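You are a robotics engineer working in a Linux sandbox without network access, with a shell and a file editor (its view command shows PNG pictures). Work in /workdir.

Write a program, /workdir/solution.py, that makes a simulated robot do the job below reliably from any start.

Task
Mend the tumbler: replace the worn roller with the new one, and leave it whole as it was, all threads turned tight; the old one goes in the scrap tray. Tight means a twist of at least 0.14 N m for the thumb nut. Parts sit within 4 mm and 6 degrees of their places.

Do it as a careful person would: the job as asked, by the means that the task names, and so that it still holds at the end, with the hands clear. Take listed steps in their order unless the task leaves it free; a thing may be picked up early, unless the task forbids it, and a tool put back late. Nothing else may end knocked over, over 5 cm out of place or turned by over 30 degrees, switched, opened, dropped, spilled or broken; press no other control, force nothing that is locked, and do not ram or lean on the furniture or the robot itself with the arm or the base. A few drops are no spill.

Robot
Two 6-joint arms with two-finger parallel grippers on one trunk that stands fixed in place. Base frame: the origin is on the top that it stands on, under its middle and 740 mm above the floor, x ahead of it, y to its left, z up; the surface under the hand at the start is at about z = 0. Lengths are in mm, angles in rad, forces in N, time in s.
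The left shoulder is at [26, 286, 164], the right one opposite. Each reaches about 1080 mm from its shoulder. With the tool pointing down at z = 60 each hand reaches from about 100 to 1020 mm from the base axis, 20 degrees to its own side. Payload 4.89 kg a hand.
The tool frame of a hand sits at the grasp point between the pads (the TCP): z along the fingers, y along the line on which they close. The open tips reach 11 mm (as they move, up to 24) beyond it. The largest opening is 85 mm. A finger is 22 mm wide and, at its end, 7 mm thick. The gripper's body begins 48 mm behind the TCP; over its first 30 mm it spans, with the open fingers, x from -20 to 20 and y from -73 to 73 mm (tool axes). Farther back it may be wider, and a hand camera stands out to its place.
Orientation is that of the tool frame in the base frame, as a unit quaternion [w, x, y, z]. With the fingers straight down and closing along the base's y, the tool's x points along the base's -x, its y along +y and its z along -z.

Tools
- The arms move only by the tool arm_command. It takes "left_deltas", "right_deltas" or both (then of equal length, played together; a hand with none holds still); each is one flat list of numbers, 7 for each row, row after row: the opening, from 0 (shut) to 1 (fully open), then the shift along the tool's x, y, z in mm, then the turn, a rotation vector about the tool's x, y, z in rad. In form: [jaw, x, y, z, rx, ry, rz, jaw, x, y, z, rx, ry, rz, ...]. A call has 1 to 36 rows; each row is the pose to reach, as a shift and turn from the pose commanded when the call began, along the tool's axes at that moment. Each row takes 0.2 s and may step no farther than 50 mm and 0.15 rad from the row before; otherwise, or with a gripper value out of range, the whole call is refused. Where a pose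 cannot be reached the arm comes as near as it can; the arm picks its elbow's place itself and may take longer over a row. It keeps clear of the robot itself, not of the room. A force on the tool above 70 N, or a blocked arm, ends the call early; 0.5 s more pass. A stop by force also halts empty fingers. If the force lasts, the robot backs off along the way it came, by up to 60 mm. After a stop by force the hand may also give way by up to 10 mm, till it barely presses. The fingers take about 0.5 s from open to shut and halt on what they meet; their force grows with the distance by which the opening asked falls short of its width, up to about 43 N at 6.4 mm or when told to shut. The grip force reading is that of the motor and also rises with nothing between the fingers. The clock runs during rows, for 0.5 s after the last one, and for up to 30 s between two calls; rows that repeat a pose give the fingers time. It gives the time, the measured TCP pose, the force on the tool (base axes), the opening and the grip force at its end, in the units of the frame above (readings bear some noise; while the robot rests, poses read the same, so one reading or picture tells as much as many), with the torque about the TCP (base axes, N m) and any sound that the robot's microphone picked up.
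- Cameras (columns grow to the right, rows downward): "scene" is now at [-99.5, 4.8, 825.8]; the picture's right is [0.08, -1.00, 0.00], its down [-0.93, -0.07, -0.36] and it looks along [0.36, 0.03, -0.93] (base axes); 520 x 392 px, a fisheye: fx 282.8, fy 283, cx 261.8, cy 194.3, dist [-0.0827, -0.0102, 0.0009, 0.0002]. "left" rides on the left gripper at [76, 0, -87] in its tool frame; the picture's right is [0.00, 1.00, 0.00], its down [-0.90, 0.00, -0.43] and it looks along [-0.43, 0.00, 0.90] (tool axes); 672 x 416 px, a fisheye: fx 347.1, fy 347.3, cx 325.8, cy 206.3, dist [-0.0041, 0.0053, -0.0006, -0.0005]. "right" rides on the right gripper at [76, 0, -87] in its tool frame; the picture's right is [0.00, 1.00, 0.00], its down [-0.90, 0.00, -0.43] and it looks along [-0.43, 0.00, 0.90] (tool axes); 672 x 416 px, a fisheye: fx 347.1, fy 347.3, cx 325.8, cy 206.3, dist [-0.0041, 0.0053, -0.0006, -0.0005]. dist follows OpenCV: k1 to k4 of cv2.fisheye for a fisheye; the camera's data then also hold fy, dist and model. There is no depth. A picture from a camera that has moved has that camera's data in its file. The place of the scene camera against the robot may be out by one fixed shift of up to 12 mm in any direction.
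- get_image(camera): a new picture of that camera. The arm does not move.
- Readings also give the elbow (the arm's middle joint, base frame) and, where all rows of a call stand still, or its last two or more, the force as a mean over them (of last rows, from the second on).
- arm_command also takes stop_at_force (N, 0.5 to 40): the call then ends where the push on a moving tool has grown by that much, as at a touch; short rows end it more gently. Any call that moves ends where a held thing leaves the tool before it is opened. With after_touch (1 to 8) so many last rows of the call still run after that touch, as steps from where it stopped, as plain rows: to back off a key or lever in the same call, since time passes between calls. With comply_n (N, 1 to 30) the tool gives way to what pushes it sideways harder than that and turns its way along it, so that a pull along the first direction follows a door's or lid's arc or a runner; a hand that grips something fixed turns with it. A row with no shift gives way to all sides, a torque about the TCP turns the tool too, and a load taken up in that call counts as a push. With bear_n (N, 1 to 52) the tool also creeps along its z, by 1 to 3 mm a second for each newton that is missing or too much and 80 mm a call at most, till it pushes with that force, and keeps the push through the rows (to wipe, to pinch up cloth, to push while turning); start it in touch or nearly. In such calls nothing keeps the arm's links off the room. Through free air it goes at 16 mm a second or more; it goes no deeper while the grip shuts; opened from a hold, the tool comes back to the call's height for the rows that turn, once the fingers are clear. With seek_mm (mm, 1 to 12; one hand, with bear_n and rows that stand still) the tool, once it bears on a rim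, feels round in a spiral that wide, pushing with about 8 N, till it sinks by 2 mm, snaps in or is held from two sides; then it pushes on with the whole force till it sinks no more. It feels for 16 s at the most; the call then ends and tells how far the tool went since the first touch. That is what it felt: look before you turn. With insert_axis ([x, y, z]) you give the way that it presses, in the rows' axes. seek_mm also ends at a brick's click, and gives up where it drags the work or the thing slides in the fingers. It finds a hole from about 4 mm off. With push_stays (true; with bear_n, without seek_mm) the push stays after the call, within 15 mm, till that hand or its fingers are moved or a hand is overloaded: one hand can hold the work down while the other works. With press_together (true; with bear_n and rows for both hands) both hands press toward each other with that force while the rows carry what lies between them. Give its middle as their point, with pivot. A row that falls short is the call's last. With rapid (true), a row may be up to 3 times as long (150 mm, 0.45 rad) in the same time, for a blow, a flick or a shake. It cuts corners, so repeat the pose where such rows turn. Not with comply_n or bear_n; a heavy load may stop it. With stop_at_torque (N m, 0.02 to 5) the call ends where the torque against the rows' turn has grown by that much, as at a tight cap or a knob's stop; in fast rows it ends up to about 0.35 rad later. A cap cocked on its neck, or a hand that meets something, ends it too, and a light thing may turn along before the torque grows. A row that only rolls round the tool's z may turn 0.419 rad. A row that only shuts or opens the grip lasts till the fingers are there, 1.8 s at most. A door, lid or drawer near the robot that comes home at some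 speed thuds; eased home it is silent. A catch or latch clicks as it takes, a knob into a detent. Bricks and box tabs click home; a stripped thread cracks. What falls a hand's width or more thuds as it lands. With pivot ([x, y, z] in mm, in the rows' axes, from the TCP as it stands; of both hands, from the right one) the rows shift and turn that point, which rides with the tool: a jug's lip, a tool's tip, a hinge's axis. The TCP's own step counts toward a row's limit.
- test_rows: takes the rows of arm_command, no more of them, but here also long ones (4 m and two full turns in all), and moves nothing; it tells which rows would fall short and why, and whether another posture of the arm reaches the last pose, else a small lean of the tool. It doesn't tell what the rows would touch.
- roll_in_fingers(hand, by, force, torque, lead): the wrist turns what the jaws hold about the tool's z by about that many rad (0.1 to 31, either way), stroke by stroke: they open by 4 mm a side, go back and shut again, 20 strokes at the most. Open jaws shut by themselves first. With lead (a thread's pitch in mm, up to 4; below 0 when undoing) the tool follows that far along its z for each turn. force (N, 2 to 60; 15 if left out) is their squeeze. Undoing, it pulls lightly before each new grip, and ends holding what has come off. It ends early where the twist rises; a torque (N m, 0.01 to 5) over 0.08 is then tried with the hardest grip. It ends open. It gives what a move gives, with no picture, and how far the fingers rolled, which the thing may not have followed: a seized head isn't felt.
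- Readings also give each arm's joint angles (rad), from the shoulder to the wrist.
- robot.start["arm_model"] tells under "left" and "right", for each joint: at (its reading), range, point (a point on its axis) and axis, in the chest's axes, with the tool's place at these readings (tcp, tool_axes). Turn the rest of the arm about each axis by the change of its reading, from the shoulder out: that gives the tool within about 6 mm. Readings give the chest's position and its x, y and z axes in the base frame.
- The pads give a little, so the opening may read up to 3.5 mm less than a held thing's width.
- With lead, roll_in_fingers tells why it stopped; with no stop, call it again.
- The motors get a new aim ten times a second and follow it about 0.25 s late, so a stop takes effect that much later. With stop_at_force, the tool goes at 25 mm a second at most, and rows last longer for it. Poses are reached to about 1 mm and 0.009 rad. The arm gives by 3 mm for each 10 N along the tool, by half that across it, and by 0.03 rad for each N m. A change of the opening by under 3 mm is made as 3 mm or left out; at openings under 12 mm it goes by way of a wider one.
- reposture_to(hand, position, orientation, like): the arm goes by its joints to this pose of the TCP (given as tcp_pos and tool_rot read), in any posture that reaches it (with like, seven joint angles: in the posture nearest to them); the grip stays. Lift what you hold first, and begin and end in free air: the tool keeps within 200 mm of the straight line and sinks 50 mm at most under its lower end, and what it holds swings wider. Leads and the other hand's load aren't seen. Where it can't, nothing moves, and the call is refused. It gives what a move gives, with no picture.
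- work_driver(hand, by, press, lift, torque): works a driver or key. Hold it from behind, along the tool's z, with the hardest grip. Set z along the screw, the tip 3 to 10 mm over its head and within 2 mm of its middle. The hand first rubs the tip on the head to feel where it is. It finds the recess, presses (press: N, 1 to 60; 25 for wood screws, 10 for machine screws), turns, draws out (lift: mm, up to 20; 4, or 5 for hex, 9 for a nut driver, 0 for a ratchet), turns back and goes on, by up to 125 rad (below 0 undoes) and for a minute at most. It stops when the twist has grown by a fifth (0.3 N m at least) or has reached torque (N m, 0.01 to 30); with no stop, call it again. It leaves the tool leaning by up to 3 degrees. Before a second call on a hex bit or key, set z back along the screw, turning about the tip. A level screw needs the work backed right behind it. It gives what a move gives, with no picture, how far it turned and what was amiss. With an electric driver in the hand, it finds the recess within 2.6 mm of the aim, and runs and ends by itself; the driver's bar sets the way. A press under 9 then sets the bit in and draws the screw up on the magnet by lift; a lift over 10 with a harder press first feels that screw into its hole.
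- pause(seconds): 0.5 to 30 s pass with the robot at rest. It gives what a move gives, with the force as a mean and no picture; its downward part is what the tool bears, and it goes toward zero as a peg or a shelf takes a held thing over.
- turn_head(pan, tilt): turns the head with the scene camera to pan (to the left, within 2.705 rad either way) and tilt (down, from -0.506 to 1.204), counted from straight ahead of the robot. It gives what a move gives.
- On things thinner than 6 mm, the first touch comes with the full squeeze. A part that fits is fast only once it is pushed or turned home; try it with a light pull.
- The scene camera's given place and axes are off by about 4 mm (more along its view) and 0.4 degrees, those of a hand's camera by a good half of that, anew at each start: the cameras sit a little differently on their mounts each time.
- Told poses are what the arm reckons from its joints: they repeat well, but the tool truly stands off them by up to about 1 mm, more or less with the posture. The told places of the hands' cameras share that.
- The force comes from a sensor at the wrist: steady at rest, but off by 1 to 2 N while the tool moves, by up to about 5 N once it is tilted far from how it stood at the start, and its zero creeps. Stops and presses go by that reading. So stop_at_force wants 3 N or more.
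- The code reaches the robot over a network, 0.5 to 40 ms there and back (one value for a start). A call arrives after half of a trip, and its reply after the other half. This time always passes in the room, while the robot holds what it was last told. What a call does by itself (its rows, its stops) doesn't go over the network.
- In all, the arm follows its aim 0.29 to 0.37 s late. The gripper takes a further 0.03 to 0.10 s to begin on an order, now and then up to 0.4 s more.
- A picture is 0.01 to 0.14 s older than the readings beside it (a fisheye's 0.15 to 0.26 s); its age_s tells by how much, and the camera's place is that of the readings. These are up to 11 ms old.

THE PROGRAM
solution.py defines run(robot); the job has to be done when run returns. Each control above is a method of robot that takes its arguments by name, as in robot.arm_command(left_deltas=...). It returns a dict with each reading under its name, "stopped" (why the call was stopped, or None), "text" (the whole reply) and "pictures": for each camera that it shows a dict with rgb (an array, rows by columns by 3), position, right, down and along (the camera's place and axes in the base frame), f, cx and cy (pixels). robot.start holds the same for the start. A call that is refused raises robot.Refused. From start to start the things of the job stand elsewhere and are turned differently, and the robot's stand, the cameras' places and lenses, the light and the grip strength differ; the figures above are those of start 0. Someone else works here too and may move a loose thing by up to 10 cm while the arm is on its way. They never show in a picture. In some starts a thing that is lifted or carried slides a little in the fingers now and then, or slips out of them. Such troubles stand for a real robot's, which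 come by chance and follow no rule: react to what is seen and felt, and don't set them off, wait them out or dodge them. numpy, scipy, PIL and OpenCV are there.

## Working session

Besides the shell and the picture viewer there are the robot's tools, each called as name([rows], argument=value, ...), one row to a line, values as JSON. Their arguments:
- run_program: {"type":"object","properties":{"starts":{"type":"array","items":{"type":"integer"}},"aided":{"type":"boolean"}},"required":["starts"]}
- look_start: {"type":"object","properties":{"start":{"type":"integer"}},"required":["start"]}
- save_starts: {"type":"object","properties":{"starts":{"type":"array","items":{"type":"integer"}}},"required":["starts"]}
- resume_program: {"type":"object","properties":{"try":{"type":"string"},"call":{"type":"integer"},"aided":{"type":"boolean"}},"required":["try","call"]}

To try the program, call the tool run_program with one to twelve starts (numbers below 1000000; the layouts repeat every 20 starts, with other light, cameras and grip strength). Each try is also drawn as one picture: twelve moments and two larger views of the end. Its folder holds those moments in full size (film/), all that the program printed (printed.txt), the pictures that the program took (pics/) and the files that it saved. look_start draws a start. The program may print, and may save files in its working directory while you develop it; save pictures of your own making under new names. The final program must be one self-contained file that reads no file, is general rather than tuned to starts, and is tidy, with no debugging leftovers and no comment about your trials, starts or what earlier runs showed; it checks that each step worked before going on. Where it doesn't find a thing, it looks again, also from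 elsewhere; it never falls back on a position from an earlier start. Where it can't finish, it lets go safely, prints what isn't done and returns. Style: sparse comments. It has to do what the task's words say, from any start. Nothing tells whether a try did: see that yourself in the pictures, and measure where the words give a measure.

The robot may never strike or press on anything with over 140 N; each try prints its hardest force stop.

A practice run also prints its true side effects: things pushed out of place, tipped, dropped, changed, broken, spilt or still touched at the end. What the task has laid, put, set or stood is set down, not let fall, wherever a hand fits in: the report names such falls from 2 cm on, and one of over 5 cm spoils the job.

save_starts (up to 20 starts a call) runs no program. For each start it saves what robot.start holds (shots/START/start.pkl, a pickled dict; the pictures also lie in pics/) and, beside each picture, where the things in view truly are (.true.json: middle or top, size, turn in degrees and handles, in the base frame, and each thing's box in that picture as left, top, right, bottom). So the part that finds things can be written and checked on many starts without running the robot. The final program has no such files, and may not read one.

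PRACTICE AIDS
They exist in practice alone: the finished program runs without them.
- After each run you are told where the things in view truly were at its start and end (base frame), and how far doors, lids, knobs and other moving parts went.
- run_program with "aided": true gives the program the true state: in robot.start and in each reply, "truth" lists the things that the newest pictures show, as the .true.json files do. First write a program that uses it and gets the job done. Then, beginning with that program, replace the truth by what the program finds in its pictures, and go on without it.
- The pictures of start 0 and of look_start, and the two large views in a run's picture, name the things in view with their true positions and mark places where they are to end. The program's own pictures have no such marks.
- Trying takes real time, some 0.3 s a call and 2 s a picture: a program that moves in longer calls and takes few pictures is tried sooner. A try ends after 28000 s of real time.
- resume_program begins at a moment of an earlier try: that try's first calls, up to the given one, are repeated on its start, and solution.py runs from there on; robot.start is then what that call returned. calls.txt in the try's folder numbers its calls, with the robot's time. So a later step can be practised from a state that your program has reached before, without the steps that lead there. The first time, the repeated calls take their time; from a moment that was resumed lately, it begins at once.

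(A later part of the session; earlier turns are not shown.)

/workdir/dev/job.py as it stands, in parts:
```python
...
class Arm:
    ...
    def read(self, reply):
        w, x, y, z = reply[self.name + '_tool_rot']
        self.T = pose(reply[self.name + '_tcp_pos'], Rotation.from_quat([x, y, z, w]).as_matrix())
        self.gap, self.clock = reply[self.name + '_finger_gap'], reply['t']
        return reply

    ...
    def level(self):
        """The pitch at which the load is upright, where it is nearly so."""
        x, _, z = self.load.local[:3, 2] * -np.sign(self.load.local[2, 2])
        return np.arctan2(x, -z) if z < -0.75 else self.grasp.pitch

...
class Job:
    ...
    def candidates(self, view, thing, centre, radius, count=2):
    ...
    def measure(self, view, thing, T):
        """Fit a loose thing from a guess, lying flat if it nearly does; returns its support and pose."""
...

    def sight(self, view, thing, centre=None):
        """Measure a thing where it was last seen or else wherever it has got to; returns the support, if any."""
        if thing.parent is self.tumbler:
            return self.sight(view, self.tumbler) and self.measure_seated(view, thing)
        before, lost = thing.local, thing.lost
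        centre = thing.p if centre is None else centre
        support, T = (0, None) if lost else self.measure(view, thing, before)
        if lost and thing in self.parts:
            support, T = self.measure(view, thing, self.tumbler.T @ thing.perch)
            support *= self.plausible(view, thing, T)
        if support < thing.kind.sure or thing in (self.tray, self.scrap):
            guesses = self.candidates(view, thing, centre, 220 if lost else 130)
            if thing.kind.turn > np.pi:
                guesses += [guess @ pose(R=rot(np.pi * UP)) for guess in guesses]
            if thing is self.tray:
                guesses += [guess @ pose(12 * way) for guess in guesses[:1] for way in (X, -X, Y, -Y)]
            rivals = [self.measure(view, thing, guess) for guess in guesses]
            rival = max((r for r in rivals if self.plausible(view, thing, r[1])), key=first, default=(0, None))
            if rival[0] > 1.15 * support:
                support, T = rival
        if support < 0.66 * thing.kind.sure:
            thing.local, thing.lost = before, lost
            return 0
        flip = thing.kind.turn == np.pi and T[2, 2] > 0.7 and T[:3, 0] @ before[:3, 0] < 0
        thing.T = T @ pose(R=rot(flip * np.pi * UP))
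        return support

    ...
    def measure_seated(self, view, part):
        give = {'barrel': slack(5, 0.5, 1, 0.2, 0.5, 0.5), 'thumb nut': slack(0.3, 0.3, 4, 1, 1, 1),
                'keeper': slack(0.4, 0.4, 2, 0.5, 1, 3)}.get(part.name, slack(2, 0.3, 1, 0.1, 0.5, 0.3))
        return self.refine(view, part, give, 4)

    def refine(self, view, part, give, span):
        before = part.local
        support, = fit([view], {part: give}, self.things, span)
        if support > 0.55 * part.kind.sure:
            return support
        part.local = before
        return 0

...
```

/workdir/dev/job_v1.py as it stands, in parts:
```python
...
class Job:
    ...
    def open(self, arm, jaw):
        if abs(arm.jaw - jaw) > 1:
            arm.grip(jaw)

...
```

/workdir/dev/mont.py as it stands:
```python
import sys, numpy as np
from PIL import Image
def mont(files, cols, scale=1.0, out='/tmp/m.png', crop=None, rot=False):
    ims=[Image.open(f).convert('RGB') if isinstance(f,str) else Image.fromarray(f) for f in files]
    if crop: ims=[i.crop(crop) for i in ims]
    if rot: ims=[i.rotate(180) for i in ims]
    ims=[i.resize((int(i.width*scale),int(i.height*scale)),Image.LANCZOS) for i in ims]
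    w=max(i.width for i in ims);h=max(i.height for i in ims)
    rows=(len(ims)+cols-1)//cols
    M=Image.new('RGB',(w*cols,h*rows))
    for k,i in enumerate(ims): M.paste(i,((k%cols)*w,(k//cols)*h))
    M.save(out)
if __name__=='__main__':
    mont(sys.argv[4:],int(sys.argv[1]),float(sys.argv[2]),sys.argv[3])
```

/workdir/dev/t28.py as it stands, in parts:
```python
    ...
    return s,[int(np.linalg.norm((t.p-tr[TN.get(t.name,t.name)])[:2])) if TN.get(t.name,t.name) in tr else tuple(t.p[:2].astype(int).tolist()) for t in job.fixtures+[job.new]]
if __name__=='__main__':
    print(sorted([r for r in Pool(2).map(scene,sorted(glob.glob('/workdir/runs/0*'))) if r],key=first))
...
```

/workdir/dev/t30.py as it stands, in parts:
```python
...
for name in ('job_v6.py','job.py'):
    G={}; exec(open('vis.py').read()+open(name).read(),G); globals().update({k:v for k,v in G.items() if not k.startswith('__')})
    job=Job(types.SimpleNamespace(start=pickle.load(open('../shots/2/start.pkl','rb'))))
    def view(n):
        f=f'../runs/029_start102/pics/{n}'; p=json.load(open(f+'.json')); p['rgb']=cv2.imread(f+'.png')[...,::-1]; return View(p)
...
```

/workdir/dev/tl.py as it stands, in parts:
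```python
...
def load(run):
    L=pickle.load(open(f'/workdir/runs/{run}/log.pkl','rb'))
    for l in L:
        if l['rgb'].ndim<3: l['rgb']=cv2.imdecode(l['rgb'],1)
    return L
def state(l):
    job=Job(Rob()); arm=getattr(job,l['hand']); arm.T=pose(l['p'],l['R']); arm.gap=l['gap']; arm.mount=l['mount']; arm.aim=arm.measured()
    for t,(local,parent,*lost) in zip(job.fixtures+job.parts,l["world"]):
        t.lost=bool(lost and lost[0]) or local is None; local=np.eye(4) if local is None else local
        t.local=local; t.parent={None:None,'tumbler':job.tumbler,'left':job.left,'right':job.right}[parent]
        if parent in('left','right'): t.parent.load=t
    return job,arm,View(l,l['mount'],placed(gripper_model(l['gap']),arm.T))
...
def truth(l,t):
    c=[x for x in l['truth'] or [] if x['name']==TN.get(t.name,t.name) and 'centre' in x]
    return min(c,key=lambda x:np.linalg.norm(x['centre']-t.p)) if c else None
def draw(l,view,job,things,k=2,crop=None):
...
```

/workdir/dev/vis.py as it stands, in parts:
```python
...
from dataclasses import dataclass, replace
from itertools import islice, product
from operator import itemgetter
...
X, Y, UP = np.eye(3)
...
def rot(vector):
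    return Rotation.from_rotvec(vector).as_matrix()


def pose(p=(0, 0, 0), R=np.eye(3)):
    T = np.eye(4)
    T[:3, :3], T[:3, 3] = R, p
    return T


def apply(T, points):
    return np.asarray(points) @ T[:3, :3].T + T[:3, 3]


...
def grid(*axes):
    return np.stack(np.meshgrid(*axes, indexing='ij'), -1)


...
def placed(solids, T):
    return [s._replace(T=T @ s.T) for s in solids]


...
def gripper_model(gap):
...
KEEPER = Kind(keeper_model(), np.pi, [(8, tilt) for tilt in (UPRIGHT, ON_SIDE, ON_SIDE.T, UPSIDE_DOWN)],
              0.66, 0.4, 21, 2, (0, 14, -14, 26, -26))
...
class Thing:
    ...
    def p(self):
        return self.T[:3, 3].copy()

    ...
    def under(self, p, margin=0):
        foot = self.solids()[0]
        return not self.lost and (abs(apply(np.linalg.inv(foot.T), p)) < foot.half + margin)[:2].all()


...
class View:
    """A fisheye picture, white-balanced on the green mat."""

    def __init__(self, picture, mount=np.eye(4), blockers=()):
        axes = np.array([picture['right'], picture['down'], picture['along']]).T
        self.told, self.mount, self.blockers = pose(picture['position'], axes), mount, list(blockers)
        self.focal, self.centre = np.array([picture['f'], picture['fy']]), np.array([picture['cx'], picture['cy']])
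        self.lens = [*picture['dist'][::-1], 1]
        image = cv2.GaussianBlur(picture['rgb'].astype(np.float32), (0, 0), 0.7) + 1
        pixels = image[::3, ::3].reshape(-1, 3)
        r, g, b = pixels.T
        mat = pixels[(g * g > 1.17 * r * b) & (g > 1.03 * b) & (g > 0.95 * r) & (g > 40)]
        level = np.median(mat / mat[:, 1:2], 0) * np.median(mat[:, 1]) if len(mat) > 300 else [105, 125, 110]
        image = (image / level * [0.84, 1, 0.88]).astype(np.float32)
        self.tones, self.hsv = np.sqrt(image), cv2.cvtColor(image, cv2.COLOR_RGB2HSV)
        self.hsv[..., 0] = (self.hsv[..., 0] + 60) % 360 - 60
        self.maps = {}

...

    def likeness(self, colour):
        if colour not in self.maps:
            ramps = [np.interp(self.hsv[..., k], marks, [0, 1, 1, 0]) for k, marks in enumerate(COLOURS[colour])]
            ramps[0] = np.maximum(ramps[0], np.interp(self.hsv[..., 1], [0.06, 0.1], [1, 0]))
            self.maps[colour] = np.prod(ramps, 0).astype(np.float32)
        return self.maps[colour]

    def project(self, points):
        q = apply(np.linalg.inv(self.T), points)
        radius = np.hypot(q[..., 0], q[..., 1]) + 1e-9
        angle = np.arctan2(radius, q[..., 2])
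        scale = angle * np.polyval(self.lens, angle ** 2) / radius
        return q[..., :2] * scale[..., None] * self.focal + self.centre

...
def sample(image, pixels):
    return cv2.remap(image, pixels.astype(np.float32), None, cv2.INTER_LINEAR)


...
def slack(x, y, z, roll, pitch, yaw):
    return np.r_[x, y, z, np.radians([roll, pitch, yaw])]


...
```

save_starts(starts=[220,221,222,223,224,225,226,227,228,229,230,231,232,233,234,235,236,237,238,239])

```text
shots/220: start.pkl, pics/000_scene.true.json, pics/000_right.true.json, pics/000_left.true.json
shots/221: start.pkl, pics/000_scene.true.json, pics/000_right.true.json, pics/000_left.true.json
shots/222: start.pkl, pics/000_scene.true.json, pics/000_right.true.json, pics/000_left.true.json
shots/223: start.pkl, pics/000_scene.true.json, pics/000_right.true.json, pics/000_left.true.json
shots/224: start.pkl, pics/000_scene.true.json, pics/000_right.true.json, pics/000_left.true.json
shots/225: start.pkl, pics/000_scene.true.json, pics/000_right.true.json, pics/000_left.true.json
shots/226: start.pkl, pics/000_scene.true.json, pics/000_right.true.json, pics/000_left.true.json
shots/227: start.pkl, pics/000_scene.true.json, pics/000_right.true.json, pics/000_left.true.json
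shots/228: start.pkl, pics/000_scene.true.json, pics/000_right.true.json, pics/000_left.true.json
shots/229: start.pkl, pics/000_scene.true.json, pics/000_right.true.json, pics/000_left.true.json
shots/230: start.pkl, pics/000_scene.true.json, pics/000_right.true.json, pics/000_left.true.json
shots/231: start.pkl, pics/000_scene.true.json, pics/000_right.true.json, pics/000_left.true.json
shots/232: start.pkl, pics/000_scene.true.json, pics/000_right.true.json, pics/000_left.true.json
shots/233: start.pkl, pics/000_scene.true.json, pics/000_right.true.json, pics/000_left.true.json
shots/234: start.pkl, pics/000_scene.true.json, pics/000_right.true.json, pics/000_left.true.json
shots/235: start.pkl, pics/000_scene.true.json, pics/000_right.true.json, pics/000_left.true.json
shots/236: start.pkl, pics/000_scene.true.json, pics/000_right.true.json, pics/000_left.true.json
shots/237: start.pkl, pics/000_scene.true.json, pics/000_right.true.json, pics/000_left.true.json
shots/238: start.pkl, pics/000_scene.true.json, pics/000_right.true.json, pics/000_left.true.json
shots/239: start.pkl, pics/000_scene.true.json, pics/000_right.true.json, pics/000_left.true.json
```

save_starts(starts=[240,241,242,243,244,245,246,247,248,249,250,251,252,253,254,255,256,257,258,259])

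```text
shots/240: start.pkl, pics/000_scene.true.json, pics/000_right.true.json, pics/000_left.true.json
shots/241: start.pkl, pics/000_scene.true.json, pics/000_right.true.json, pics/000_left.true.json
shots/242: start.pkl, pics/000_scene.true.json, pics/000_right.true.json, pics/000_left.true.json
shots/243: start.pkl, pics/000_scene.true.json, pics/000_right.true.json, pics/000_left.true.json
shots/244: start.pkl, pics/000_scene.true.json, pics/000_right.true.json, pics/000_left.true.json
shots/245: start.pkl, pics/000_scene.true.json, pics/000_right.true.json, pics/000_left.true.json
shots/246: start.pkl, pics/000_scene.true.json, pics/000_right.true.json, pics/000_left.true.json
shots/247: start.pkl, pics/000_scene.true.json, pics/000_right.true.json, pics/000_left.true.json
shots/248: start.pkl, pics/000_scene.true.json, pics/000_right.true.json, pics/000_left.true.json
shots/249: start.pkl, pics/000_scene.true.json, pics/000_right.true.json, pics/000_left.true.json
shots/250: start.pkl, pics/000_scene.true.json, pics/000_right.true.json, pics/000_left.true.json
shots/251: start.pkl, pics/000_scene.true.json, pics/000_right.true.json, pics/000_left.true.json
shots/252: start.pkl, pics/000_scene.true.json, pics/000_right.true.json, pics/000_left.true.json
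shots/253: start.pkl, pics/000_scene.true.json, pics/000_right.true.json, pics/000_left.true.json
shots/254: start.pkl, pics/000_scene.true.json, pics/000_right.true.json, pics/000_left.true.json
shots/255: start.pkl, pics/000_scene.true.json, pics/000_right.true.json, pics/000_left.true.json
shots/256: start.pkl, pics/000_scene.true.json, pics/000_right.true.json, pics/000_left.true.json
shots/257: start.pkl, pics/000_scene.true.json, pics/000_right.true.json, pics/000_left.true.json
shots/258: start.pkl, pics/000_scene.true.json, pics/000_right.true.json, pics/000_left.true.json
shots/259: start.pkl, pics/000_scene.true.json, pics/000_right.true.json, pics/000_left.true.json
```

save_starts(starts=[260,261,262,263,264,265,266,267,268,269,270,271,272,273,274,275,276,277,278,279])

```text
shots/260: start.pkl, pics/000_scene.true.json, pics/000_right.true.json, pics/000_left.true.json
shots/261: start.pkl, pics/000_scene.true.json, pics/000_right.true.json, pics/000_left.true.json
shots/262: start.pkl, pics/000_scene.true.json, pics/000_right.true.json, pics/000_left.true.json
shots/263: start.pkl, pics/000_scene.true.json, pics/000_right.true.json, pics/000_left.true.json
shots/264: start.pkl, pics/000_scene.true.json, pics/000_right.true.json, pics/000_left.true.json
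shots/265: start.pkl, pics/000_scene.true.json, pics/000_right.true.json, pics/000_left.true.json
shots/266: start.pkl, pics/000_scene.true.json, pics/000_right.true.json, pics/000_left.true.json
shots/267: start.pkl, pics/000_scene.true.json, pics/000_right.true.json, pics/000_left.true.json
shots/268: start.pkl, pics/000_scene.true.json, pics/000_right.true.json, pics/000_left.true.json
shots/269: start.pkl, pics/000_scene.true.json, pics/000_right.true.json, pics/000_left.true.json
shots/270: start.pkl, pics/000_scene.true.json, pics/000_right.true.json, pics/000_left.true.json
shots/271: start.pkl, pics/000_scene.true.json, pics/000_right.true.json, pics/000_left.true.json
shots/272: start.pkl, pics/000_scene.true.json, pics/000_right.true.json, pics/000_left.true.json
shots/273: start.pkl, pics/000_scene.true.json, pics/000_right.true.json, pics/000_left.true.json
shots/274: start.pkl, pics/000_scene.true.json, pics/000_right.true.json, pics/000_left.true.json
shots/275: start.pkl, pics/000_scene.true.json, pics/000_right.true.json, pics/000_left.true.json
shots/276: start.pkl, pics/000_scene.true.json, pics/000_right.true.json, pics/000_left.true.json
shots/277: start.pkl, pics/000_scene.true.json, pics/000_right.true.json, pics/000_left.true.json
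shots/278: start.pkl, pics/000_scene.true.json, pics/000_right.true.json, pics/000_left.true.json
shots/279: start.pkl, pics/000_scene.true.json, pics/000_right.true.json, pics/000_left.true.json
```

save_starts(starts=[280,281,282,283,284,285,286,287,288,289,290,291,292,293,294,295,296,297,298,299])

```text
shots/280: start.pkl, pics/000_scene.true.json, pics/000_right.true.json, pics/000_left.true.json
shots/281: start.pkl, pics/000_scene.true.json, pics/000_right.true.json, pics/000_left.true.json
shots/282: start.pkl, pics/000_scene.true.json, pics/000_right.true.json, pics/000_left.true.json
shots/283: start.pkl, pics/000_scene.true.json, pics/000_right.true.json, pics/000_left.true.json
shots/284: start.pkl, pics/000_scene.true.json, pics/000_right.true.json, pics/000_left.true.json
shots/285: start.pkl, pics/000_scene.true.json, pics/000_right.true.json, pics/000_left.true.json
shots/286: start.pkl, pics/000_scene.true.json, pics/000_right.true.json, pics/000_left.true.json
shots/287: start.pkl, pics/000_scene.true.json, pics/000_right.true.json, pics/000_left.true.json
shots/288: start.pkl, pics/000_scene.true.json, pics/000_right.true.json, pics/000_left.true.json
shots/289: start.pkl, pics/000_scene.true.json, pics/000_right.true.json, pics/000_left.true.json
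shots/290: start.pkl, pics/000_scene.true.json, pics/000_right.true.json, pics/000_left.true.json
shots/291: start.pkl, pics/000_scene.true.json, pics/000_right.true.json, pics/000_left.true.json
shots/292: start.pkl, pics/000_scene.true.json, pics/000_right.true.json, pics/000_left.true.json
shots/293: start.pkl, pics/000_scene.true.json, pics/000_right.true.json, pics/000_left.true.json
shots/294: start.pkl, pics/000_scene.true.json, pics/000_right.true.json, pics/000_left.true.json
shots/295: start.pkl, pics/000_scene.true.json, pics/000_right.true.json, pics/000_left.true.json
shots/296: start.pkl, pics/000_scene.true.json, pics/000_right.true.json, pics/000_left.true.json
shots/297: start.pkl, pics/000_scene.true.json, pics/000_right.true.json, pics/000_left.true.json
shots/298: start.pkl, pics/000_scene.true.json, pics/000_right.true.json, pics/000_left.true.json
shots/299: start.pkl, pics/000_scene.true.json, pics/000_right.true.json, pics/000_left.true.json
```

```bash
cd /workdir/dev; cat > t32.py <<'E'
import glob,cv2,numpy as np
def stat(f):
    im=cv2.imread(f); p=cv2.GaussianBlur(im.astype(np.float32),(0,0),1)+1; b,g,r=cv2.split(p)
    m=(g*g>1.17*r*b)&(g>1.03*b)&(g>.95*r)&(g>40)
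    if m.sum()<2700: return [np.nan]*4
    n=np.median(abs(im[...,1]+1-g)[m])
    return np.median(g[m]),np.median((r/g)[m]),np.median((b/g)[m]),n
D={}
for d in glob.glob('../shots/*')+['../runs/032_start112']:
    s=int(d.replace('start','/').split('/')[-1]); D[s]=[stat(f'{d}/pics/000_{c}.png') for c in ('right','left','scene')]
S=np.array(list(D)); A=np.array(list(D.values()),float)
for c,cn in enumerate(('right','left','scene')):
    for k,kn in enumerate(('level','r/g','b/g','noise')):
        v=A[:,c,k]; o=[i for i in np.argsort(v) if v[i]==v[i]]; f=lambda I:' '.join(f'{S[i]}:{v[i]:.3g}' for i in I)
        print(cn,kn,'low',f(o[:4]),'| med %.3g'%np.nanmedian(v),'| high',f(o[-(9 if k==0 else 4):]))
print(np.round(D[112],2),np.round(D[2],2))
E
python3 t32.py
```

```text
right level low 211:60.6 206:64.3 217:64.4 283:65.2 | med 101 | high 11:126 247:128 2:130 262:131 289:135 209:135 261:139 249:148 112:164
right r/g low 216:0.761 255:0.792 283:0.799 244:0.811 | med 0.879 | high 296:0.962 295:0.964 262:0.971 217:1.04
right b/g low 217:0.664 282:0.7 295:0.738 262:0.738 | med 0.79 | high 11:0.876 216:0.887 259:0.89 255:0.913
right noise low 260:0.414 290:0.42 219:0.424 225:0.425 | med 0.685 | high 287:1.29 278:1.31 285:1.4 274:1.43
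left level low 211:75.7 16:76.3 208:76.8 216:77.4 | med 105 | high 9:129 219:133 228:134 281:136 267:136 13:141 247:141 298:146 229:153
left r/g low 4:0.754 273:0.76 251:0.77 220:0.776 | med 0.866 | high 269:0.928 5:0.943 278:0.949 9:0.966
left b/g low 282:0.713 253:0.725 269:0.74 3:0.741 | med 0.796 | high 273:0.869 255:0.88 259:0.912 4:0.932
left noise low 275:0.368 202:0.373 222:0.392 201:0.405 | med 0.641 | high 292:1.27 249:1.32 273:1.33 205:1.33
scene level low 18:67.1 211:70.5 208:71.3 258:71.7 | med 93.7 | high 236:118 247:118 9:119 241:122 237:122 257:126 2:127 269:130 289:130
scene r/g low 261:0.726 255:0.734 244:0.769 220:0.785 | med 0.864 | high 213:0.955 258:0.959 279:0.971 267:0.99
scene b/g low 282:0.706 285:0.732 17:0.737 218:0.739 | med 0.801 | high 259:0.888 11:0.9 4:0.901 255:0.948
scene noise low 217:0.465 271:0.475 281:0.482 207:0.486 | med 0.833 | high 221:1.44 254:1.46 289:1.48 204:1.51
[[164.24   0.88   0.81   0.93]
 [105.11   0.88   0.78   0.62]
 [ 96.23   0.87   0.8    1.29]] [[130.32   0.85   0.84   0.79]
 [107.94   0.87   0.81   1.06]
 [127.32   0.87   0.82   0.77]]
```

```bash
cd /workdir/dev; cp vis.py vis_v6.py; cat > t33.py <<'E'
import sys,pickle,json,cv2,types,glob,numpy as np
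np.set_printoptions(suppress=True,precision=2,linewidth=200)
A="        image = (image / level * [0.84, 1, 0.88]).astype(np.float32)\n"
def build(top,lo,pw):
    s=open('vis_v6.py').read().replace(A,f"        image *= 1 + max(0, {top} * level[1] / 256 - 1) * np.interp(image.min(2, keepdims=True), [{lo}, 256], [0, 1]) ** {pw}\n"+A)
    M=sys.modules['S']=types.ModuleType('S'); exec(s+open('job.py').read(),M.__dict__); return M
START=pickle.load(open('../shots/2/start.pkl','rb'))
if __name__=='__main__':
  for var in ((0,200,1),(1.9,200,1),(1.9,200,2),(2.1,200,1),(2.1,200,2),(2.1,225,1),(2.1,225,2),(2.5,200,2)):
    M=build(*var); job=M.Job(types.SimpleNamespace(start=START)); out=[];err=[];lost=[]
    job.tray.T=M.pose([301,-295,0]); job.tray.lost=False
    k=job.keepers[0]
    for n in (152,155,158,160,163,167):
        f=f'../runs/032_start112/pics/{n}_right'; p=json.load(open(f+'.json')); p['rgb']=cv2.imread(f+'.png')[...,::-1]; v=M.View(p)
        k.parent=None; k.T=M.pose([267,-240,12]); k.lost=False
        s,T=job.measure(v,k,k.T); out.append(s); err.append(np.linalg.norm(T[:3,3]-[267,-240,12]))
        k.lost=True; s=job.sight(v,k,np.array([267.,-240,0])); lost.append(s*(1 if np.linalg.norm(k.p-[267,-240,12])<6 and k.upright else -1))
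    print(var,np.array(out),np.array(err).round(1),'search',np.array(lost),flush=True)
E
python3 t33.py
```

```text
(0, 200, 1) [0.33 0.19 0.29 0.34 0.37 0.27] [0.8 1.  1.2 1.4 0.7 1.1] search [0 0 0 0 0 0]
(1.9, 200, 1) [0.69 0.56 0.4  0.4  0.79 0.4 ] [0.8 0.9 1.6 1.6 0.8 1.4] search [ 0.69 -0.61  0.    0.    0.79 -0.47]
(1.9, 200, 2) [0.8  0.7  0.4  0.4  0.87 0.4 ] [0.9 0.8 1.7 1.7 0.8 1.7] search [ 0.8   0.69  0.    0.    0.87 -0.45]
(2.1, 200, 1) [0.7  0.57 0.4  0.41 0.81 0.41] [0.8 1.  1.7 1.8 0.8 1.5] search [ 0.71 -0.62 -0.44  0.    0.81 -0.48]
(2.1, 200, 2) [0.83 0.71 0.41 0.42 0.89 0.42] [0.9 0.8 1.9 1.9 0.8 1.8] search [0.83 0.72 0.   0.   0.89 0.  ]
(2.1, 225, 1) [0.85 0.75 0.41 0.42 0.92 0.41] [1.  0.8 2.1 2.2 0.9 1.8] search [0.85 0.75 0.   0.   0.92 0.  ]
(2.1, 225, 2) [0.91 0.84 0.43 0.43 0.92 0.44] [1.  0.8 2.3 2.2 0.9 2.1] search [0.91 0.84 0.   0.   0.92 0.  ]
(2.5, 200, 2) [0.85 0.73 0.43 0.43 0.92 0.43] [0.9 0.8 2.1 2.3 0.8 1.9] search [ 0.85  0.73  0.   -0.44  0.92  0.  ]
```

```bash
cd /workdir/dev; cat > t34.py <<'E'
from t33 import *
import collections
Ms=[build(0,200,1),build(2.1,210,2)]
R=collections.defaultdict(list)
runs=['028_start2','028_start11','027_start13','027_start9','023_start17','023_start10','026_start15','028_start4','023_start7','023_start14']
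for run in runs:
    L=pickle.load(open(f'../runs/{run}/log.pkl','rb'))
    for l in L:
        if not l['tag'] or 'calib' in l['tag']: continue
        l['rgb']=cv2.imdecode(l['rgb'],1) if l['rgb'].ndim<3 else l['rgb']
        res=[]
        for M in Ms:
            job=M.Job(types.SimpleNamespace(start=START)); arm=getattr(job,l['hand']); arm.T=M.pose(l['p'],l['R'])
            for t,(local,parent,lost) in zip(job.fixtures+job.parts,l['world']):
                t.local=local; t.lost=lost; t.parent={None:None,'tumbler':job.tumbler,'left':job.left,'right':job.right}[parent]
            v=M.View(l,l['mount'],M.placed(M.gripper_model(l['gap']),arm.T)); o=[]
            for t in job.things:
                if np.linalg.norm((t.p-l['p'])[:2])>(90 if t in job.fixtures else 20): continue
                if t in job.parts and t.name not in l['tag']: continue
                if t in job.fixtures and l['p'][2]<130: continue
                loc=t.local
                if t.parent is None: s=job.measure(v,t,t.T)[0]
                elif t.parent is job.tumbler: s=job.measure_seated(v,t)
                else: s=job.refine(v,t,M.slack(1.5,.2,3,.3,4,.4),6)
                o.append(((t.name,getattr(t.parent,'name','loose')),s,t.p)); t.local=loc
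            res.append(o)
        for a,b in zip(*res):
            if max(a[1],b[1])>.3: R[a[0]].append((a[1],b[1],np.linalg.norm((a[2]-b[2])[:2])))
for k,v in sorted(R.items()):
    v=np.array(v); print(k,len(v),'old',np.percentile(v[:,0],[5,50]),'new',np.percentile(v[:,1],[5,50]),'worst change %.2f'%(v[:,1]-v[:,0]).min(),'shift',np.percentile(v[:,2],[50,95,100]))
E
time python3 t34.py
```

```text
('barrel', 'loose') 34 old [0.49 0.64] new [0.49 0.64] worst change -0.01 shift [0.   0.02 0.07]
('barrel', 'right') 16 old [0.31 0.37] new [0.31 0.37] worst change -0.00 shift [0.   0.08 0.11]
('barrel', 'tumbler') 16 old [0.64 0.71] new [0.64 0.71] worst change -0.04 shift [0.   0.04 0.05]
('keeper', 'loose') 133 old [0.3  0.64] new [0.4  0.69] worst change -0.03 shift [0.03 0.78 2.46]
('keeper', 'right') 40 old [0.41 0.7 ] new [0.45 0.71] worst change -0.00 shift [0.02 0.91 1.54]
('keeper', 'tumbler') 50 old [0.52 0.58] new [0.57 0.68] worst change -0.01 shift [0.04 0.67 0.89]
('new roller', 'left') 5 old [0.51 0.54] new [0.5  0.54] worst change -0.01 shift [0.02 0.1  0.12]
('new roller', 'loose') 18 old [0.47 0.58] new [0.47 0.58] worst change -0.04 shift [0.01 0.16 0.2 ]
('new roller', 'tumbler') 5 old [0.56 0.64] new [0.56 0.65] worst change -0.00 shift [0.03 0.16 0.16]
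('parts tray', 'loose') 216 old [0.42 0.56] new [0.43 0.56] worst change -0.01 shift [0.01 0.16 0.35]
('scrap tray', 'loose') 35 old [0.58 0.66] new [0.58 0.66] worst change 0.00 shift [0.   0.   0.02]
('thumb nut', 'loose') 60 old [0.57 0.72] new [0.56 0.72] worst change -0.07 shift [0.   0.08 0.42]
('thumb nut', 'right') 33 old [0.52 0.82] new [0.52 0.82] worst change -0.43 shift [0.   0.06 0.85]
('thumb nut', 'tumbler') 56 old [0.57 0.67] new [0.51 0.66] worst change -0.19 shift [0.   0.14 0.19]
('tumbler', 'loose') 191 old [0.48 0.56] new [0.49 0.57] worst change -0.01 shift [0.01 0.11 0.22]
('worn roller', 'left') 8 old [0.34 0.41] new [0.34 0.41] worst change -0.00 shift [0.01 0.02 0.02]
('worn roller', 'loose') 28 old [0.38 0.57] new [0.38 0.58] worst change -0.00 shift [0.01 0.23 0.28]
('worn roller', 'tumbler') 9 old [0.43 0.51] new [0.44 0.52] worst change -0.00 shift [0.02 0.15 0.2 ]
real	3m33.979s
user	3m33.468s
sys	0m1.160s
```

```bash
cd /workdir/dev; python3 - <<'E'
s=open('t34.py').read()
s=s.replace("for t in job.things:\n","for t in [t for t in job.things if t.name=='keeper']:\n").replace("'calib' in l['tag']","'keeper' not in l['tag'] or not l['truth']")
s=s.replace("runs=[","runs=['027_start2','027_start11','023_start2']*1+[").replace("for run in runs:","for run in [r for r in runs if glob.glob(f'../runs/{r}/log.pkl')]:")
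s=s[:s.index("            if max(a[1]")]+'''            c=[np.array(x['centre']) for x in l['truth'] if x['name']=='bearing keeper']
            if not c: continue
            c=min(c,key=lambda c:np.linalg.norm(c-a[2]))
            if np.linalg.norm(c-a[2])<6 and np.linalg.norm((a[2]-b[2])[:2])>.35: R[a[0]+('close' if l['p'][2]<100 else 'far',)].append((a[1],b[1],np.linalg.norm((a[2]-c)[:2]),np.linalg.norm((b[2]-c)[:2])))
for k,v in sorted(R.items()):
    v=np.array(v); print(k,len(v),'support old/new',v[:,:2].mean(0),'error old/new mean',v[:,2:].mean(0),'max',v[:,2:].max(0))
'''
open('t35.py','w').write(s)
E
time python3 t35.py
```

```text
('keeper', 'loose', 'close') 11 support old/new [0.27 0.43] error old/new mean [1.42 1.98] max [3.89 5.01]
('keeper', 'loose', 'far') 27 support old/new [0.4  0.64] error old/new mean [1.71 1.8 ] max [5.2  5.84]
('keeper', 'right', 'far') 10 support old/new [0.53 0.68] error old/new mean [0.81 1.15] max [2.05 1.76]
('keeper', 'tumbler', 'far') 9 support old/new [0.54 0.75] error old/new mean [0.59 0.88] max [1.05 1.08]
real	0m49.518s
user	0m49.480s
sys	0m0.488s
```

```bash
cd /workdir/dev; cp job.py job_v7.py; python3 - <<'E'
def edit(f,*pairs):
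    s=open(f).read()
    for a,b in pairs:
        assert s.count(a)==1,a; s=s.replace(a,b)
    open(f,'w').write(s)
edit('vis.py',
("def __init__(self, picture, mount=np.eye(4), blockers=()):\n        axes = np.array","def __init__(self, picture, mount=np.eye(4), blockers=(), stretch=False):\n        self.picture, axes = picture, np.array"),
("        image = (image / level *","""        if stretch:
            image *= np.interp(image.min(2, keepdims=True), [225, 256], [1, max(1, level[1] / 122)])
        image = (image / level *"""),
("    def likeness(self, colour):",'''    def stretched(self):
        """The view with its highlights spread out, so that white still shows on glaring steel."""
        return View(self.picture, self.mount, self.blockers, stretch=True)

    def likeness(self, colour):'''))
edit('job.py',("        before, lost = thing.local, thing.lost\n","        view = view.stretched() if thing.kind is KEEPER else view\n        before, lost = thing.local, thing.lost\n"))
E
cat > t36.py <<'E'
from t33 import *
def mod(a,b):
    M=sys.modules['S']=types.ModuleType('S'); exec(open(a).read()+open(b).read(),M.__dict__); return M
Ms=[mod('vis_v6.py','job_v7.py'),mod('vis.py','job.py')]
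import collections; T=collections.Counter()
for f in sorted(glob.glob('../runs/02[3-8]*/log.pkl'))[int(sys.argv[1])::2]:
    L=pickle.load(open(f,'rb'))
    for i,l in enumerate(L):
        if l['tag']!='locate keeper' or not l['truth']: continue
        l['rgb']=cv2.imdecode(l['rgb'],1); res=[]
        for M in Ms:
            job=M.Job(types.SimpleNamespace(start=START)); arm=getattr(job,l['hand']); arm.T=M.pose(l['p'],l['R'])
            for t,(local,parent,lost) in zip(job.fixtures+job.parts,l['world']):
                t.local=local; t.lost=lost; t.parent={None:None,'tumbler':job.tumbler,'left':job.left,'right':job.right}[parent]
            v=M.View(l,l['mount'],M.placed(M.gripper_model(l['gap']),arm.T)); k=[k for k in job.keepers if k.lost][0]
            s=job.sight(v,k,np.array([*l['p'][:2],0]))
            c=min([x for x in l['truth'] if x['name']=='bearing keeper'],key=lambda x:np.linalg.norm(x['centre']-k.p),default=None)
            tilt=np.degrees(np.arccos(np.clip(k.T[2,2],-1,1)))
            res.append(('none' if not s else 'false' if c is None or np.linalg.norm(c['centre']-k.p)>10 else 'ok' if abs(tilt-(c.get('tilt') or 0))<45 else 'tilt',round(float(s),2)))
        T[res[0][0],res[1][0]]+=1
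        if res[0][0]!=res[1][0] or res[1][0]=='false': print(f.split('/')[2],i,res,flush=True)
print(T)
E
export OMP_NUM_THREADS=1; (timeout 560 python3 t36.py 0 > /tmp/a0 2>&1 & timeout 560 python3 t36.py 1 > /tmp/a1 2>&1; wait); cat /tmp/a0 /tmp/a1
```

```text
026_start15 33 [('ok', 0.68), ('tilt', 0.67)]
027_start12 47 [('false', 0.68), ('false', 0.68)]
027_start4 34 [('false', 0.52), ('false', 0.52)]
027_start4 35 [('false', 0.49), ('false', 0.49)]
023_start17 42 [('ok', 0.82), ('tilt', 0.87)]
023_start7 40 [('ok', 0.54), ('tilt', 0.72)]
027_start2 21 [('tilt', 0.5), ('ok', 0.63)]
027_start2 22 [('tilt', 0.62), ('ok', 0.64)]
```

```bash
cd /workdir/dev; cat > t37.py <<'E'
from tl import *
ims=[]
for run,i in (('026_start15',33),('023_start17',42),('023_start7',40)):
    l=load(run)[i]; job,arm,v=state(l); k=[k for k in job.keepers if k.lost][0]
    job.sight(v,k,np.array([*l['p'][:2],0])); c=truth(l,k); print(run,'true',c['centre'],c.get('tilt'),'got',k.p,np.degrees(np.arccos(k.T[2,2])).round())
    ims.append(draw(l,v,job,[k],3,200))
    for w in (v,v.stretched()):
        print('  ',np.array([job.measure(w,k,pose(c['centre'],rot(k.yaw*UP)@R))[0] for _,R in KEEPER.rests]))
cv2.imwrite('/tmp/m.png',np.hstack(ims)[...,::-1])
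E
python3 t37.py
```

```text
026_start15 true [258.0, 37.0, 8.0] 0 got [258.52  38.91   8.  ] 180.0
   [0.67 0.43 0.51 0.63]
   [0.66 0.5  0.59 0.67]
023_start17 true [247.0, 121.0, 8.0] 0 got [249.9  121.09   8.  ] 180.0
   [0.82 0.49 0.59 0.77]
   [0.77 0.55 0.6  0.87]
023_start7 true [236.0, -170.0, 8.0] 0 got [ 238.47 -174.38    8.  ] 90.0
   [0.54 0.4  0.39 0.46]
   [0.54 0.61 0.72 0.55]
```

View /tmp/m.png

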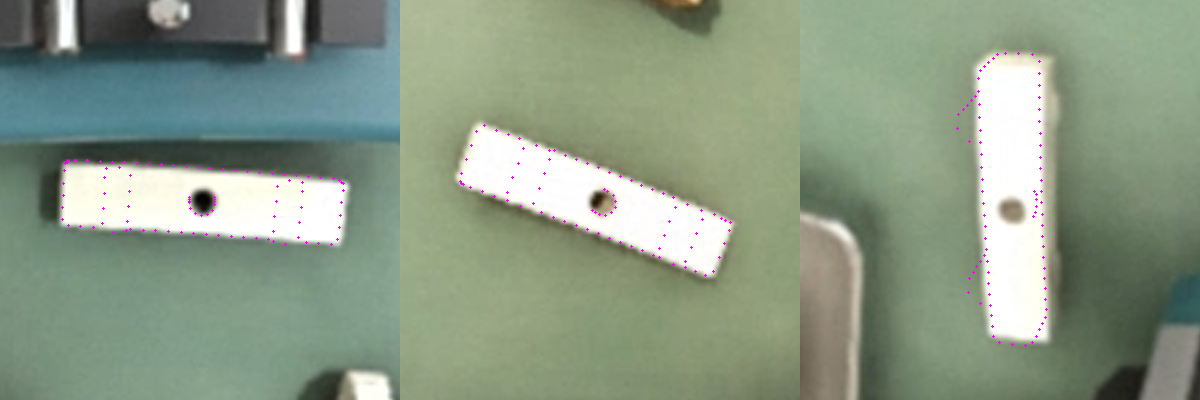

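```bash
cd /workdir/dev; python3 - <<'E'
s=open('vis.py').read()
a="            image *= np.interp(image.min(2, keepdims=True), [225, 256], [1, max(1, level[1] / 122)])\n"
b="""            glare = np.interp(cv2.medianBlur(picture['rgb'].min(2).astype(np.uint8), 91), [195, 220], [0, 0.6])
            image *= np.atleast_3d(1 + glare * np.interp(image.min(2), [225, 256], [0, 1]))
"""
assert a in s; s=s.replace(a,b)
s=s.replace("The view with its highlights spread out, so that white still shows on glaring steel.","The view with more contrast where it glares, so that white still shows on steel.")
open('vis.py','w').write(s)
s=open('t36.py').read()
s=s.replace("if l['tag']!='locate keeper' or not l['truth']: continue","if 'keeper' not in (l['tag'] or '') or not l['truth'] or l['p'][2]<110 or l['gap']<20 and l['tag']!='locate keeper': continue")
s=s.replace("k=[k for k in job.keepers if k.lost][0]\n","""k=[k for k in job.keepers if k.lost or k.parent is None and np.linalg.norm((k.p-l['p'])[:2])<15]
            if not k: break
            k=max(k,key=lambda k:k.lost); lost=k.lost
            if lost and np.median(v.hsv[...,2]*0+l['rgb'][...,1]/v.hsv[...,2])<125: break
""").replace("        T[res[0][0],res[1][0]]+=1","        if not res: continue\n        T[lost,res[0][0],res[1][0]]+=1").replace("i,res,flush","i,lost,res,flush")
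open('t36.py','w').write(s)
s=open('t33.py').read()
s=s.replace("for var in ((0,200,1),(1.9,200,1),(1.9,200,2),(2.1,200,1),(2.1,200,2),(2.1,225,1),(2.1,225,2),(2.5,200,2)):","for var in ((0,200,1),):").replace("open('vis_v6.py')","open('vis.py')")
open('t38.py','w').write(s)
E
python3 t38.py; export OMP_NUM_THREADS=1; (python3 t36.py 0 > /tmp/a0 2>&1 & python3 t36.py 1 > /tmp/a1 2>&1; wait); cat /tmp/a0 /tmp/a1
```

```text
(0, 200, 1) [0.33 0.19 0.29 0.34 0.37 0.27] [0.8 1.  1.2 1.4 0.7 1.1] search [0.79 0.72 0.   0.   0.8  0.  ]
Still running in the background as job /tmp/bash_jobs.1000/645f3b5a0905 (pid 8903).
```

```bash
for i in $(seq 55); do [ -f /tmp/bash_jobs.1000/645f3b5a0905/rc ] && break; sleep 10; done; cat /tmp/a0 /tmp/a1
```

```text
027_start12 61 False [('none', 0.0), ('false', 0.47)]
027_start4 34 True [('false', 0.52), ('false', 0.52)]
027_start4 35 True [('false', 0.49), ('false', 0.49)]
028_start2 48 False [('none', 0.0), ('ok', 0.5)]
028_start2 50 False [('none', 0.0), ('ok', 0.51)]
028_start2 79 True [('none', 0.0), ('ok', 0.53)]
028_start2 81 True [('ok', 0.49), ('false', 0.62)]
028_start2 86 True [('tilt', 0.47), ('none', 0.0)]
028_start2 88 True [('false', 0.48), ('false', 0.48)]
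028_start2 90 True [('none', 0.0), ('false', 0.63)]
Counter({(False, 'ok', 'ok'): 114, (True, 'ok', 'ok'): 26, (True, 'none', 'none'): 21, (False, 'none', 'none'): 12, (True, 'false', 'false'): 3, (True, 'tilt', 'tilt'): 2, (False, 'none', 'ok'): 2, (False, 'tilt', 'tilt'): 1, (False, 'none', 'false'): 1, (True, 'none', 'ok'): 1, (True, 'ok', 'false'): 1, (True, 'tilt', 'none'): 1, (True, 'none', 'false'): 1})
027_start2 52 False [('none', 0.0), ('ok', 0.74)]
027_start2 70 True [('none', 0.0), ('tilt', 0.59)]
027_start2 84 True [('none', 0.0), ('false', 0.47)]
027_start2 85 True [('none', 0.0), ('ok', 0.47)]
027_start2 88 True [('none', 0.0), ('ok', 0.45)]
027_start2 93 False [('none', 0.0), ('ok', 0.44)]
027_start2 95 False [('none', 0.0), ('ok', 0.44)]
027_start2 98 True [('none', 0.0), ('ok', 0.62)]
027_start2 101 True [('none', 0.0), ('ok', 0.49)]
027_start2 106 False [('none', 0.0), ('ok', 0.44)]
027_start2 121 True [('none', 0.0), ('false', 0.64)]
```

```bash
cd /workdir/dev; cat > t37.py <<'E'
from tl import *
ims=[]
for run,i in (('028_start2',81),('028_start2',90),('028_start2',88),('027_start2',84),('027_start2',121),('027_start12',61)):
    l=load(run)[i]; job,arm,v=state(l)
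    k=max([k for k in job.keepers if k.lost or k.parent is None and np.linalg.norm((k.p-l['p'])[:2])<15],key=lambda k:k.lost)
    s=job.sight(v,k,np.array([*l['p'][:2],0])); c=truth(l,k); print(run,i,round(s,2),'true',c and (c['centre'],c.get('tilt')),'got',k.p,np.degrees(np.arccos(k.T[2,2])).round())
    ims.append(draw(l,v,job,[k],1))
cv2.imwrite('/tmp/m.png',np.vstack([np.hstack(ims[k:k+2]) for k in (0,2,4)])[...,::-1])
E
python3 t37.py; tail -n +12 /tmp/a1
```

```text
028_start2 81 0.62 true ([222.0, -214.0, 12.0], 0) got [ 292.27 -266.44   12.  ] 90.0
028_start2 90 0.63 true ([162.0, 63.0, 83.0], 0) got [152.86  72.92  58.5 ] 0.0
028_start2 88 0.48 true ([222.0, -214.0, 12.0], 0) got [ 211.67 -215.34   12.  ] 90.0
027_start2 84 0.47 true ([257.0, -141.0, 12.0], 90) got [ 345.52 -101.69   12.  ] 180.0
027_start2 121 0.64 true ([162.0, 62.0, 83.0], 0) got [152.24  73.56  58.5 ] 0.0
027_start12 61 0.47 true ([309.0, -361.0, 12.0], 90) got [ 253.32 -230.37   12.  ] 0.0
027_start2 138 True [('none', 0.0), ('false', 0.51)]
```

View /tmp/m.png

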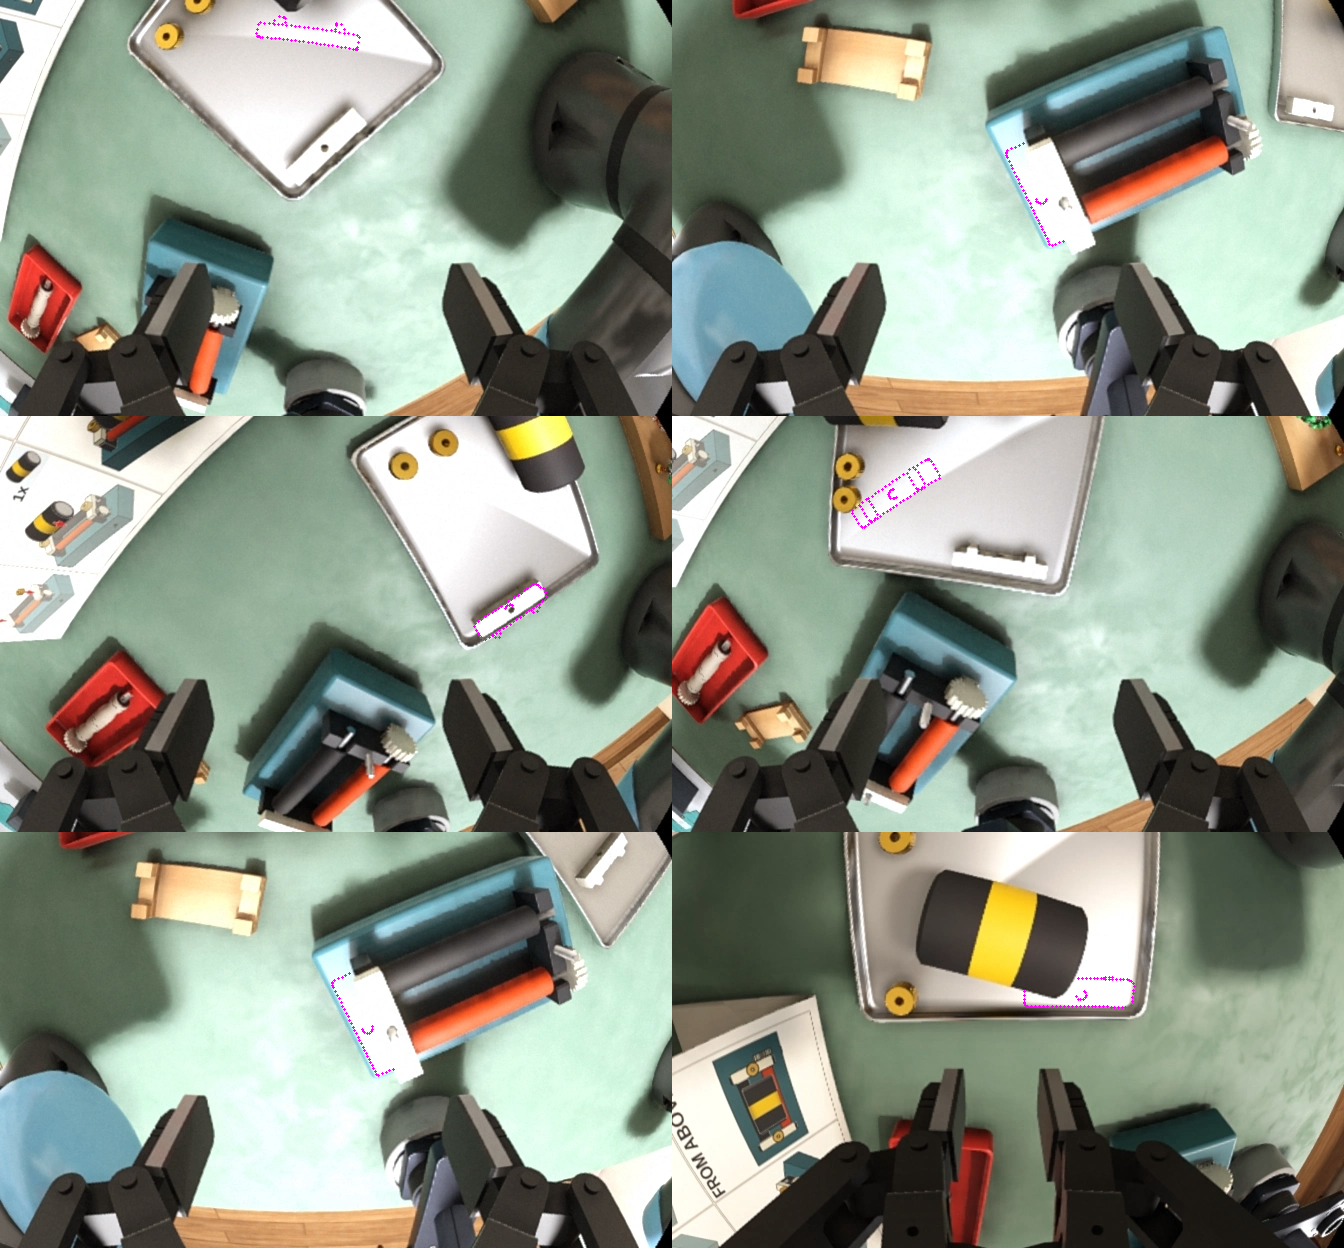

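```bash
cd /workdir/dev; kill -- -$(cat /tmp/bash_jobs.1000/645f3b5a0905/pid) 2>/dev/null; cp job_v7.py job.py; python3 - <<'E'
def edit(f,*pairs):
    s=open(f).read()
    for a,b in pairs:
        assert s.count(a)==1,a; s=s.replace(a,b)
    open(f,'w').write(s)
edit('vis.py',("    def stretched(self):","    @cached_property\n    def stretched(self):"),("from itertools import","from functools import cached_property\nfrom itertools import"))
edit('job.py',
("    def sight(self, view, thing, centre=None):",'''    def match(self, view, thing, guess):
        """Measure a thing. A keeper's outline may be faint with glare, so long as its hole shows dark."""
        results = [self.measure(view, thing, guess)]
        if thing.kind is KEEPER and guess[2, 2] > 0.7 and results[0][0] < KEEPER.sure:
            support, T = self.measure(view.stretched, thing, guess)
            face = apply(T, grid([-12, -1.5, 0, 1.5, 12], [-1.5, 0, 1.5], [8])[:, :, 0])
            shades = sample(view.tones, view.project(face)).mean(2)
            if shades[1:4].min() < 0.87 * shades[::4].min():
                results.append((support, T))
        return max(results, key=first)

    def sight(self, view, thing, centre=None):'''),
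("(0, None) if lost else self.measure(view, thing, before)","(0, None) if lost else self.match(view, thing, before)"),
("            if thing.kind.turn > np.pi:\n","""            if thing.kind is KEEPER and self.tray.under(centre, 130):
                guesses += [T for T in self.candidates(view.stretched, thing, self.tray.p, 120, 4) if T[2, 2] > 0.7]
            if thing.kind.turn > np.pi:
"""),
("rivals = [self.measure(view, thing, guess)","rivals = [self.match(view, thing, guess)"))
s=open('t36.py').read()
s=s.replace("sorted(glob.glob('../runs/02[3-8]*/log.pkl'))[int(sys.argv[1])::2]","[f'../runs/{r}/log.pkl' for r in sys.argv[1:]]")
open('t36.py','w').write(s)
s=open('t38.py').read().replace("job.measure(","job.match(").replace("(152,155,158,160,163,167)","(152,155,158,160,163,167,171,174,181,185)")
open('t38.py','w').write(s)
E
python3 t38.py; export OMP_NUM_THREADS=1; (python3 t36.py 028_start2 027_start12 026_start15 023_start17 023_start7 028_start11 027_start13 027_start9 > /tmp/a0 2>&1 & python3 t36.py 027_start2 > /tmp/a1 2>&1; wait); cat /tmp/a0 /tmp/a1
```

```text
(0, 200, 1) [0.79 0.73 0.42 0.46 0.8  0.42 0.55 0.38 0.32 0.34] [0.9 0.8 2.2 2.4 0.9 1.9 2.7 4.4 0.8 4.9] search [0.79 0.73 0.   0.   0.8  0.   0.56 0.   0.   0.  ]
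Still running in the background as job /tmp/bash_jobs.1000/afd91d5c4968 (pid 9339).
```

```bash
for i in $(seq 55); do [ -f /tmp/bash_jobs.1000/afd91d5c4968/rc ] && break; sleep 10; done; cat /tmp/a0 /tmp/a1
```

```text
028_start2 79 True [('none', 0.0), ('ok', 0.53)]
028_start2 82 True [('tilt', 0.49), ('ok', 0.52)]
028_start2 88 True [('false', 0.48), ('false', 0.48)]
027_start12 61 False [('none', 0.0), ('false', 0.44)]
027_start12 62 False [('none', 0.0), ('tilt', 0.44)]
027_start2 51 True [('ok', 0.51), ('tilt', 0.52)]
027_start2 52 False [('none', 0.0), ('tilt', 0.67)]
027_start2 67 True [('ok', 0.51), ('tilt', 0.54)]
027_start2 70 True [('none', 0.0), ('tilt', 0.48)]
```

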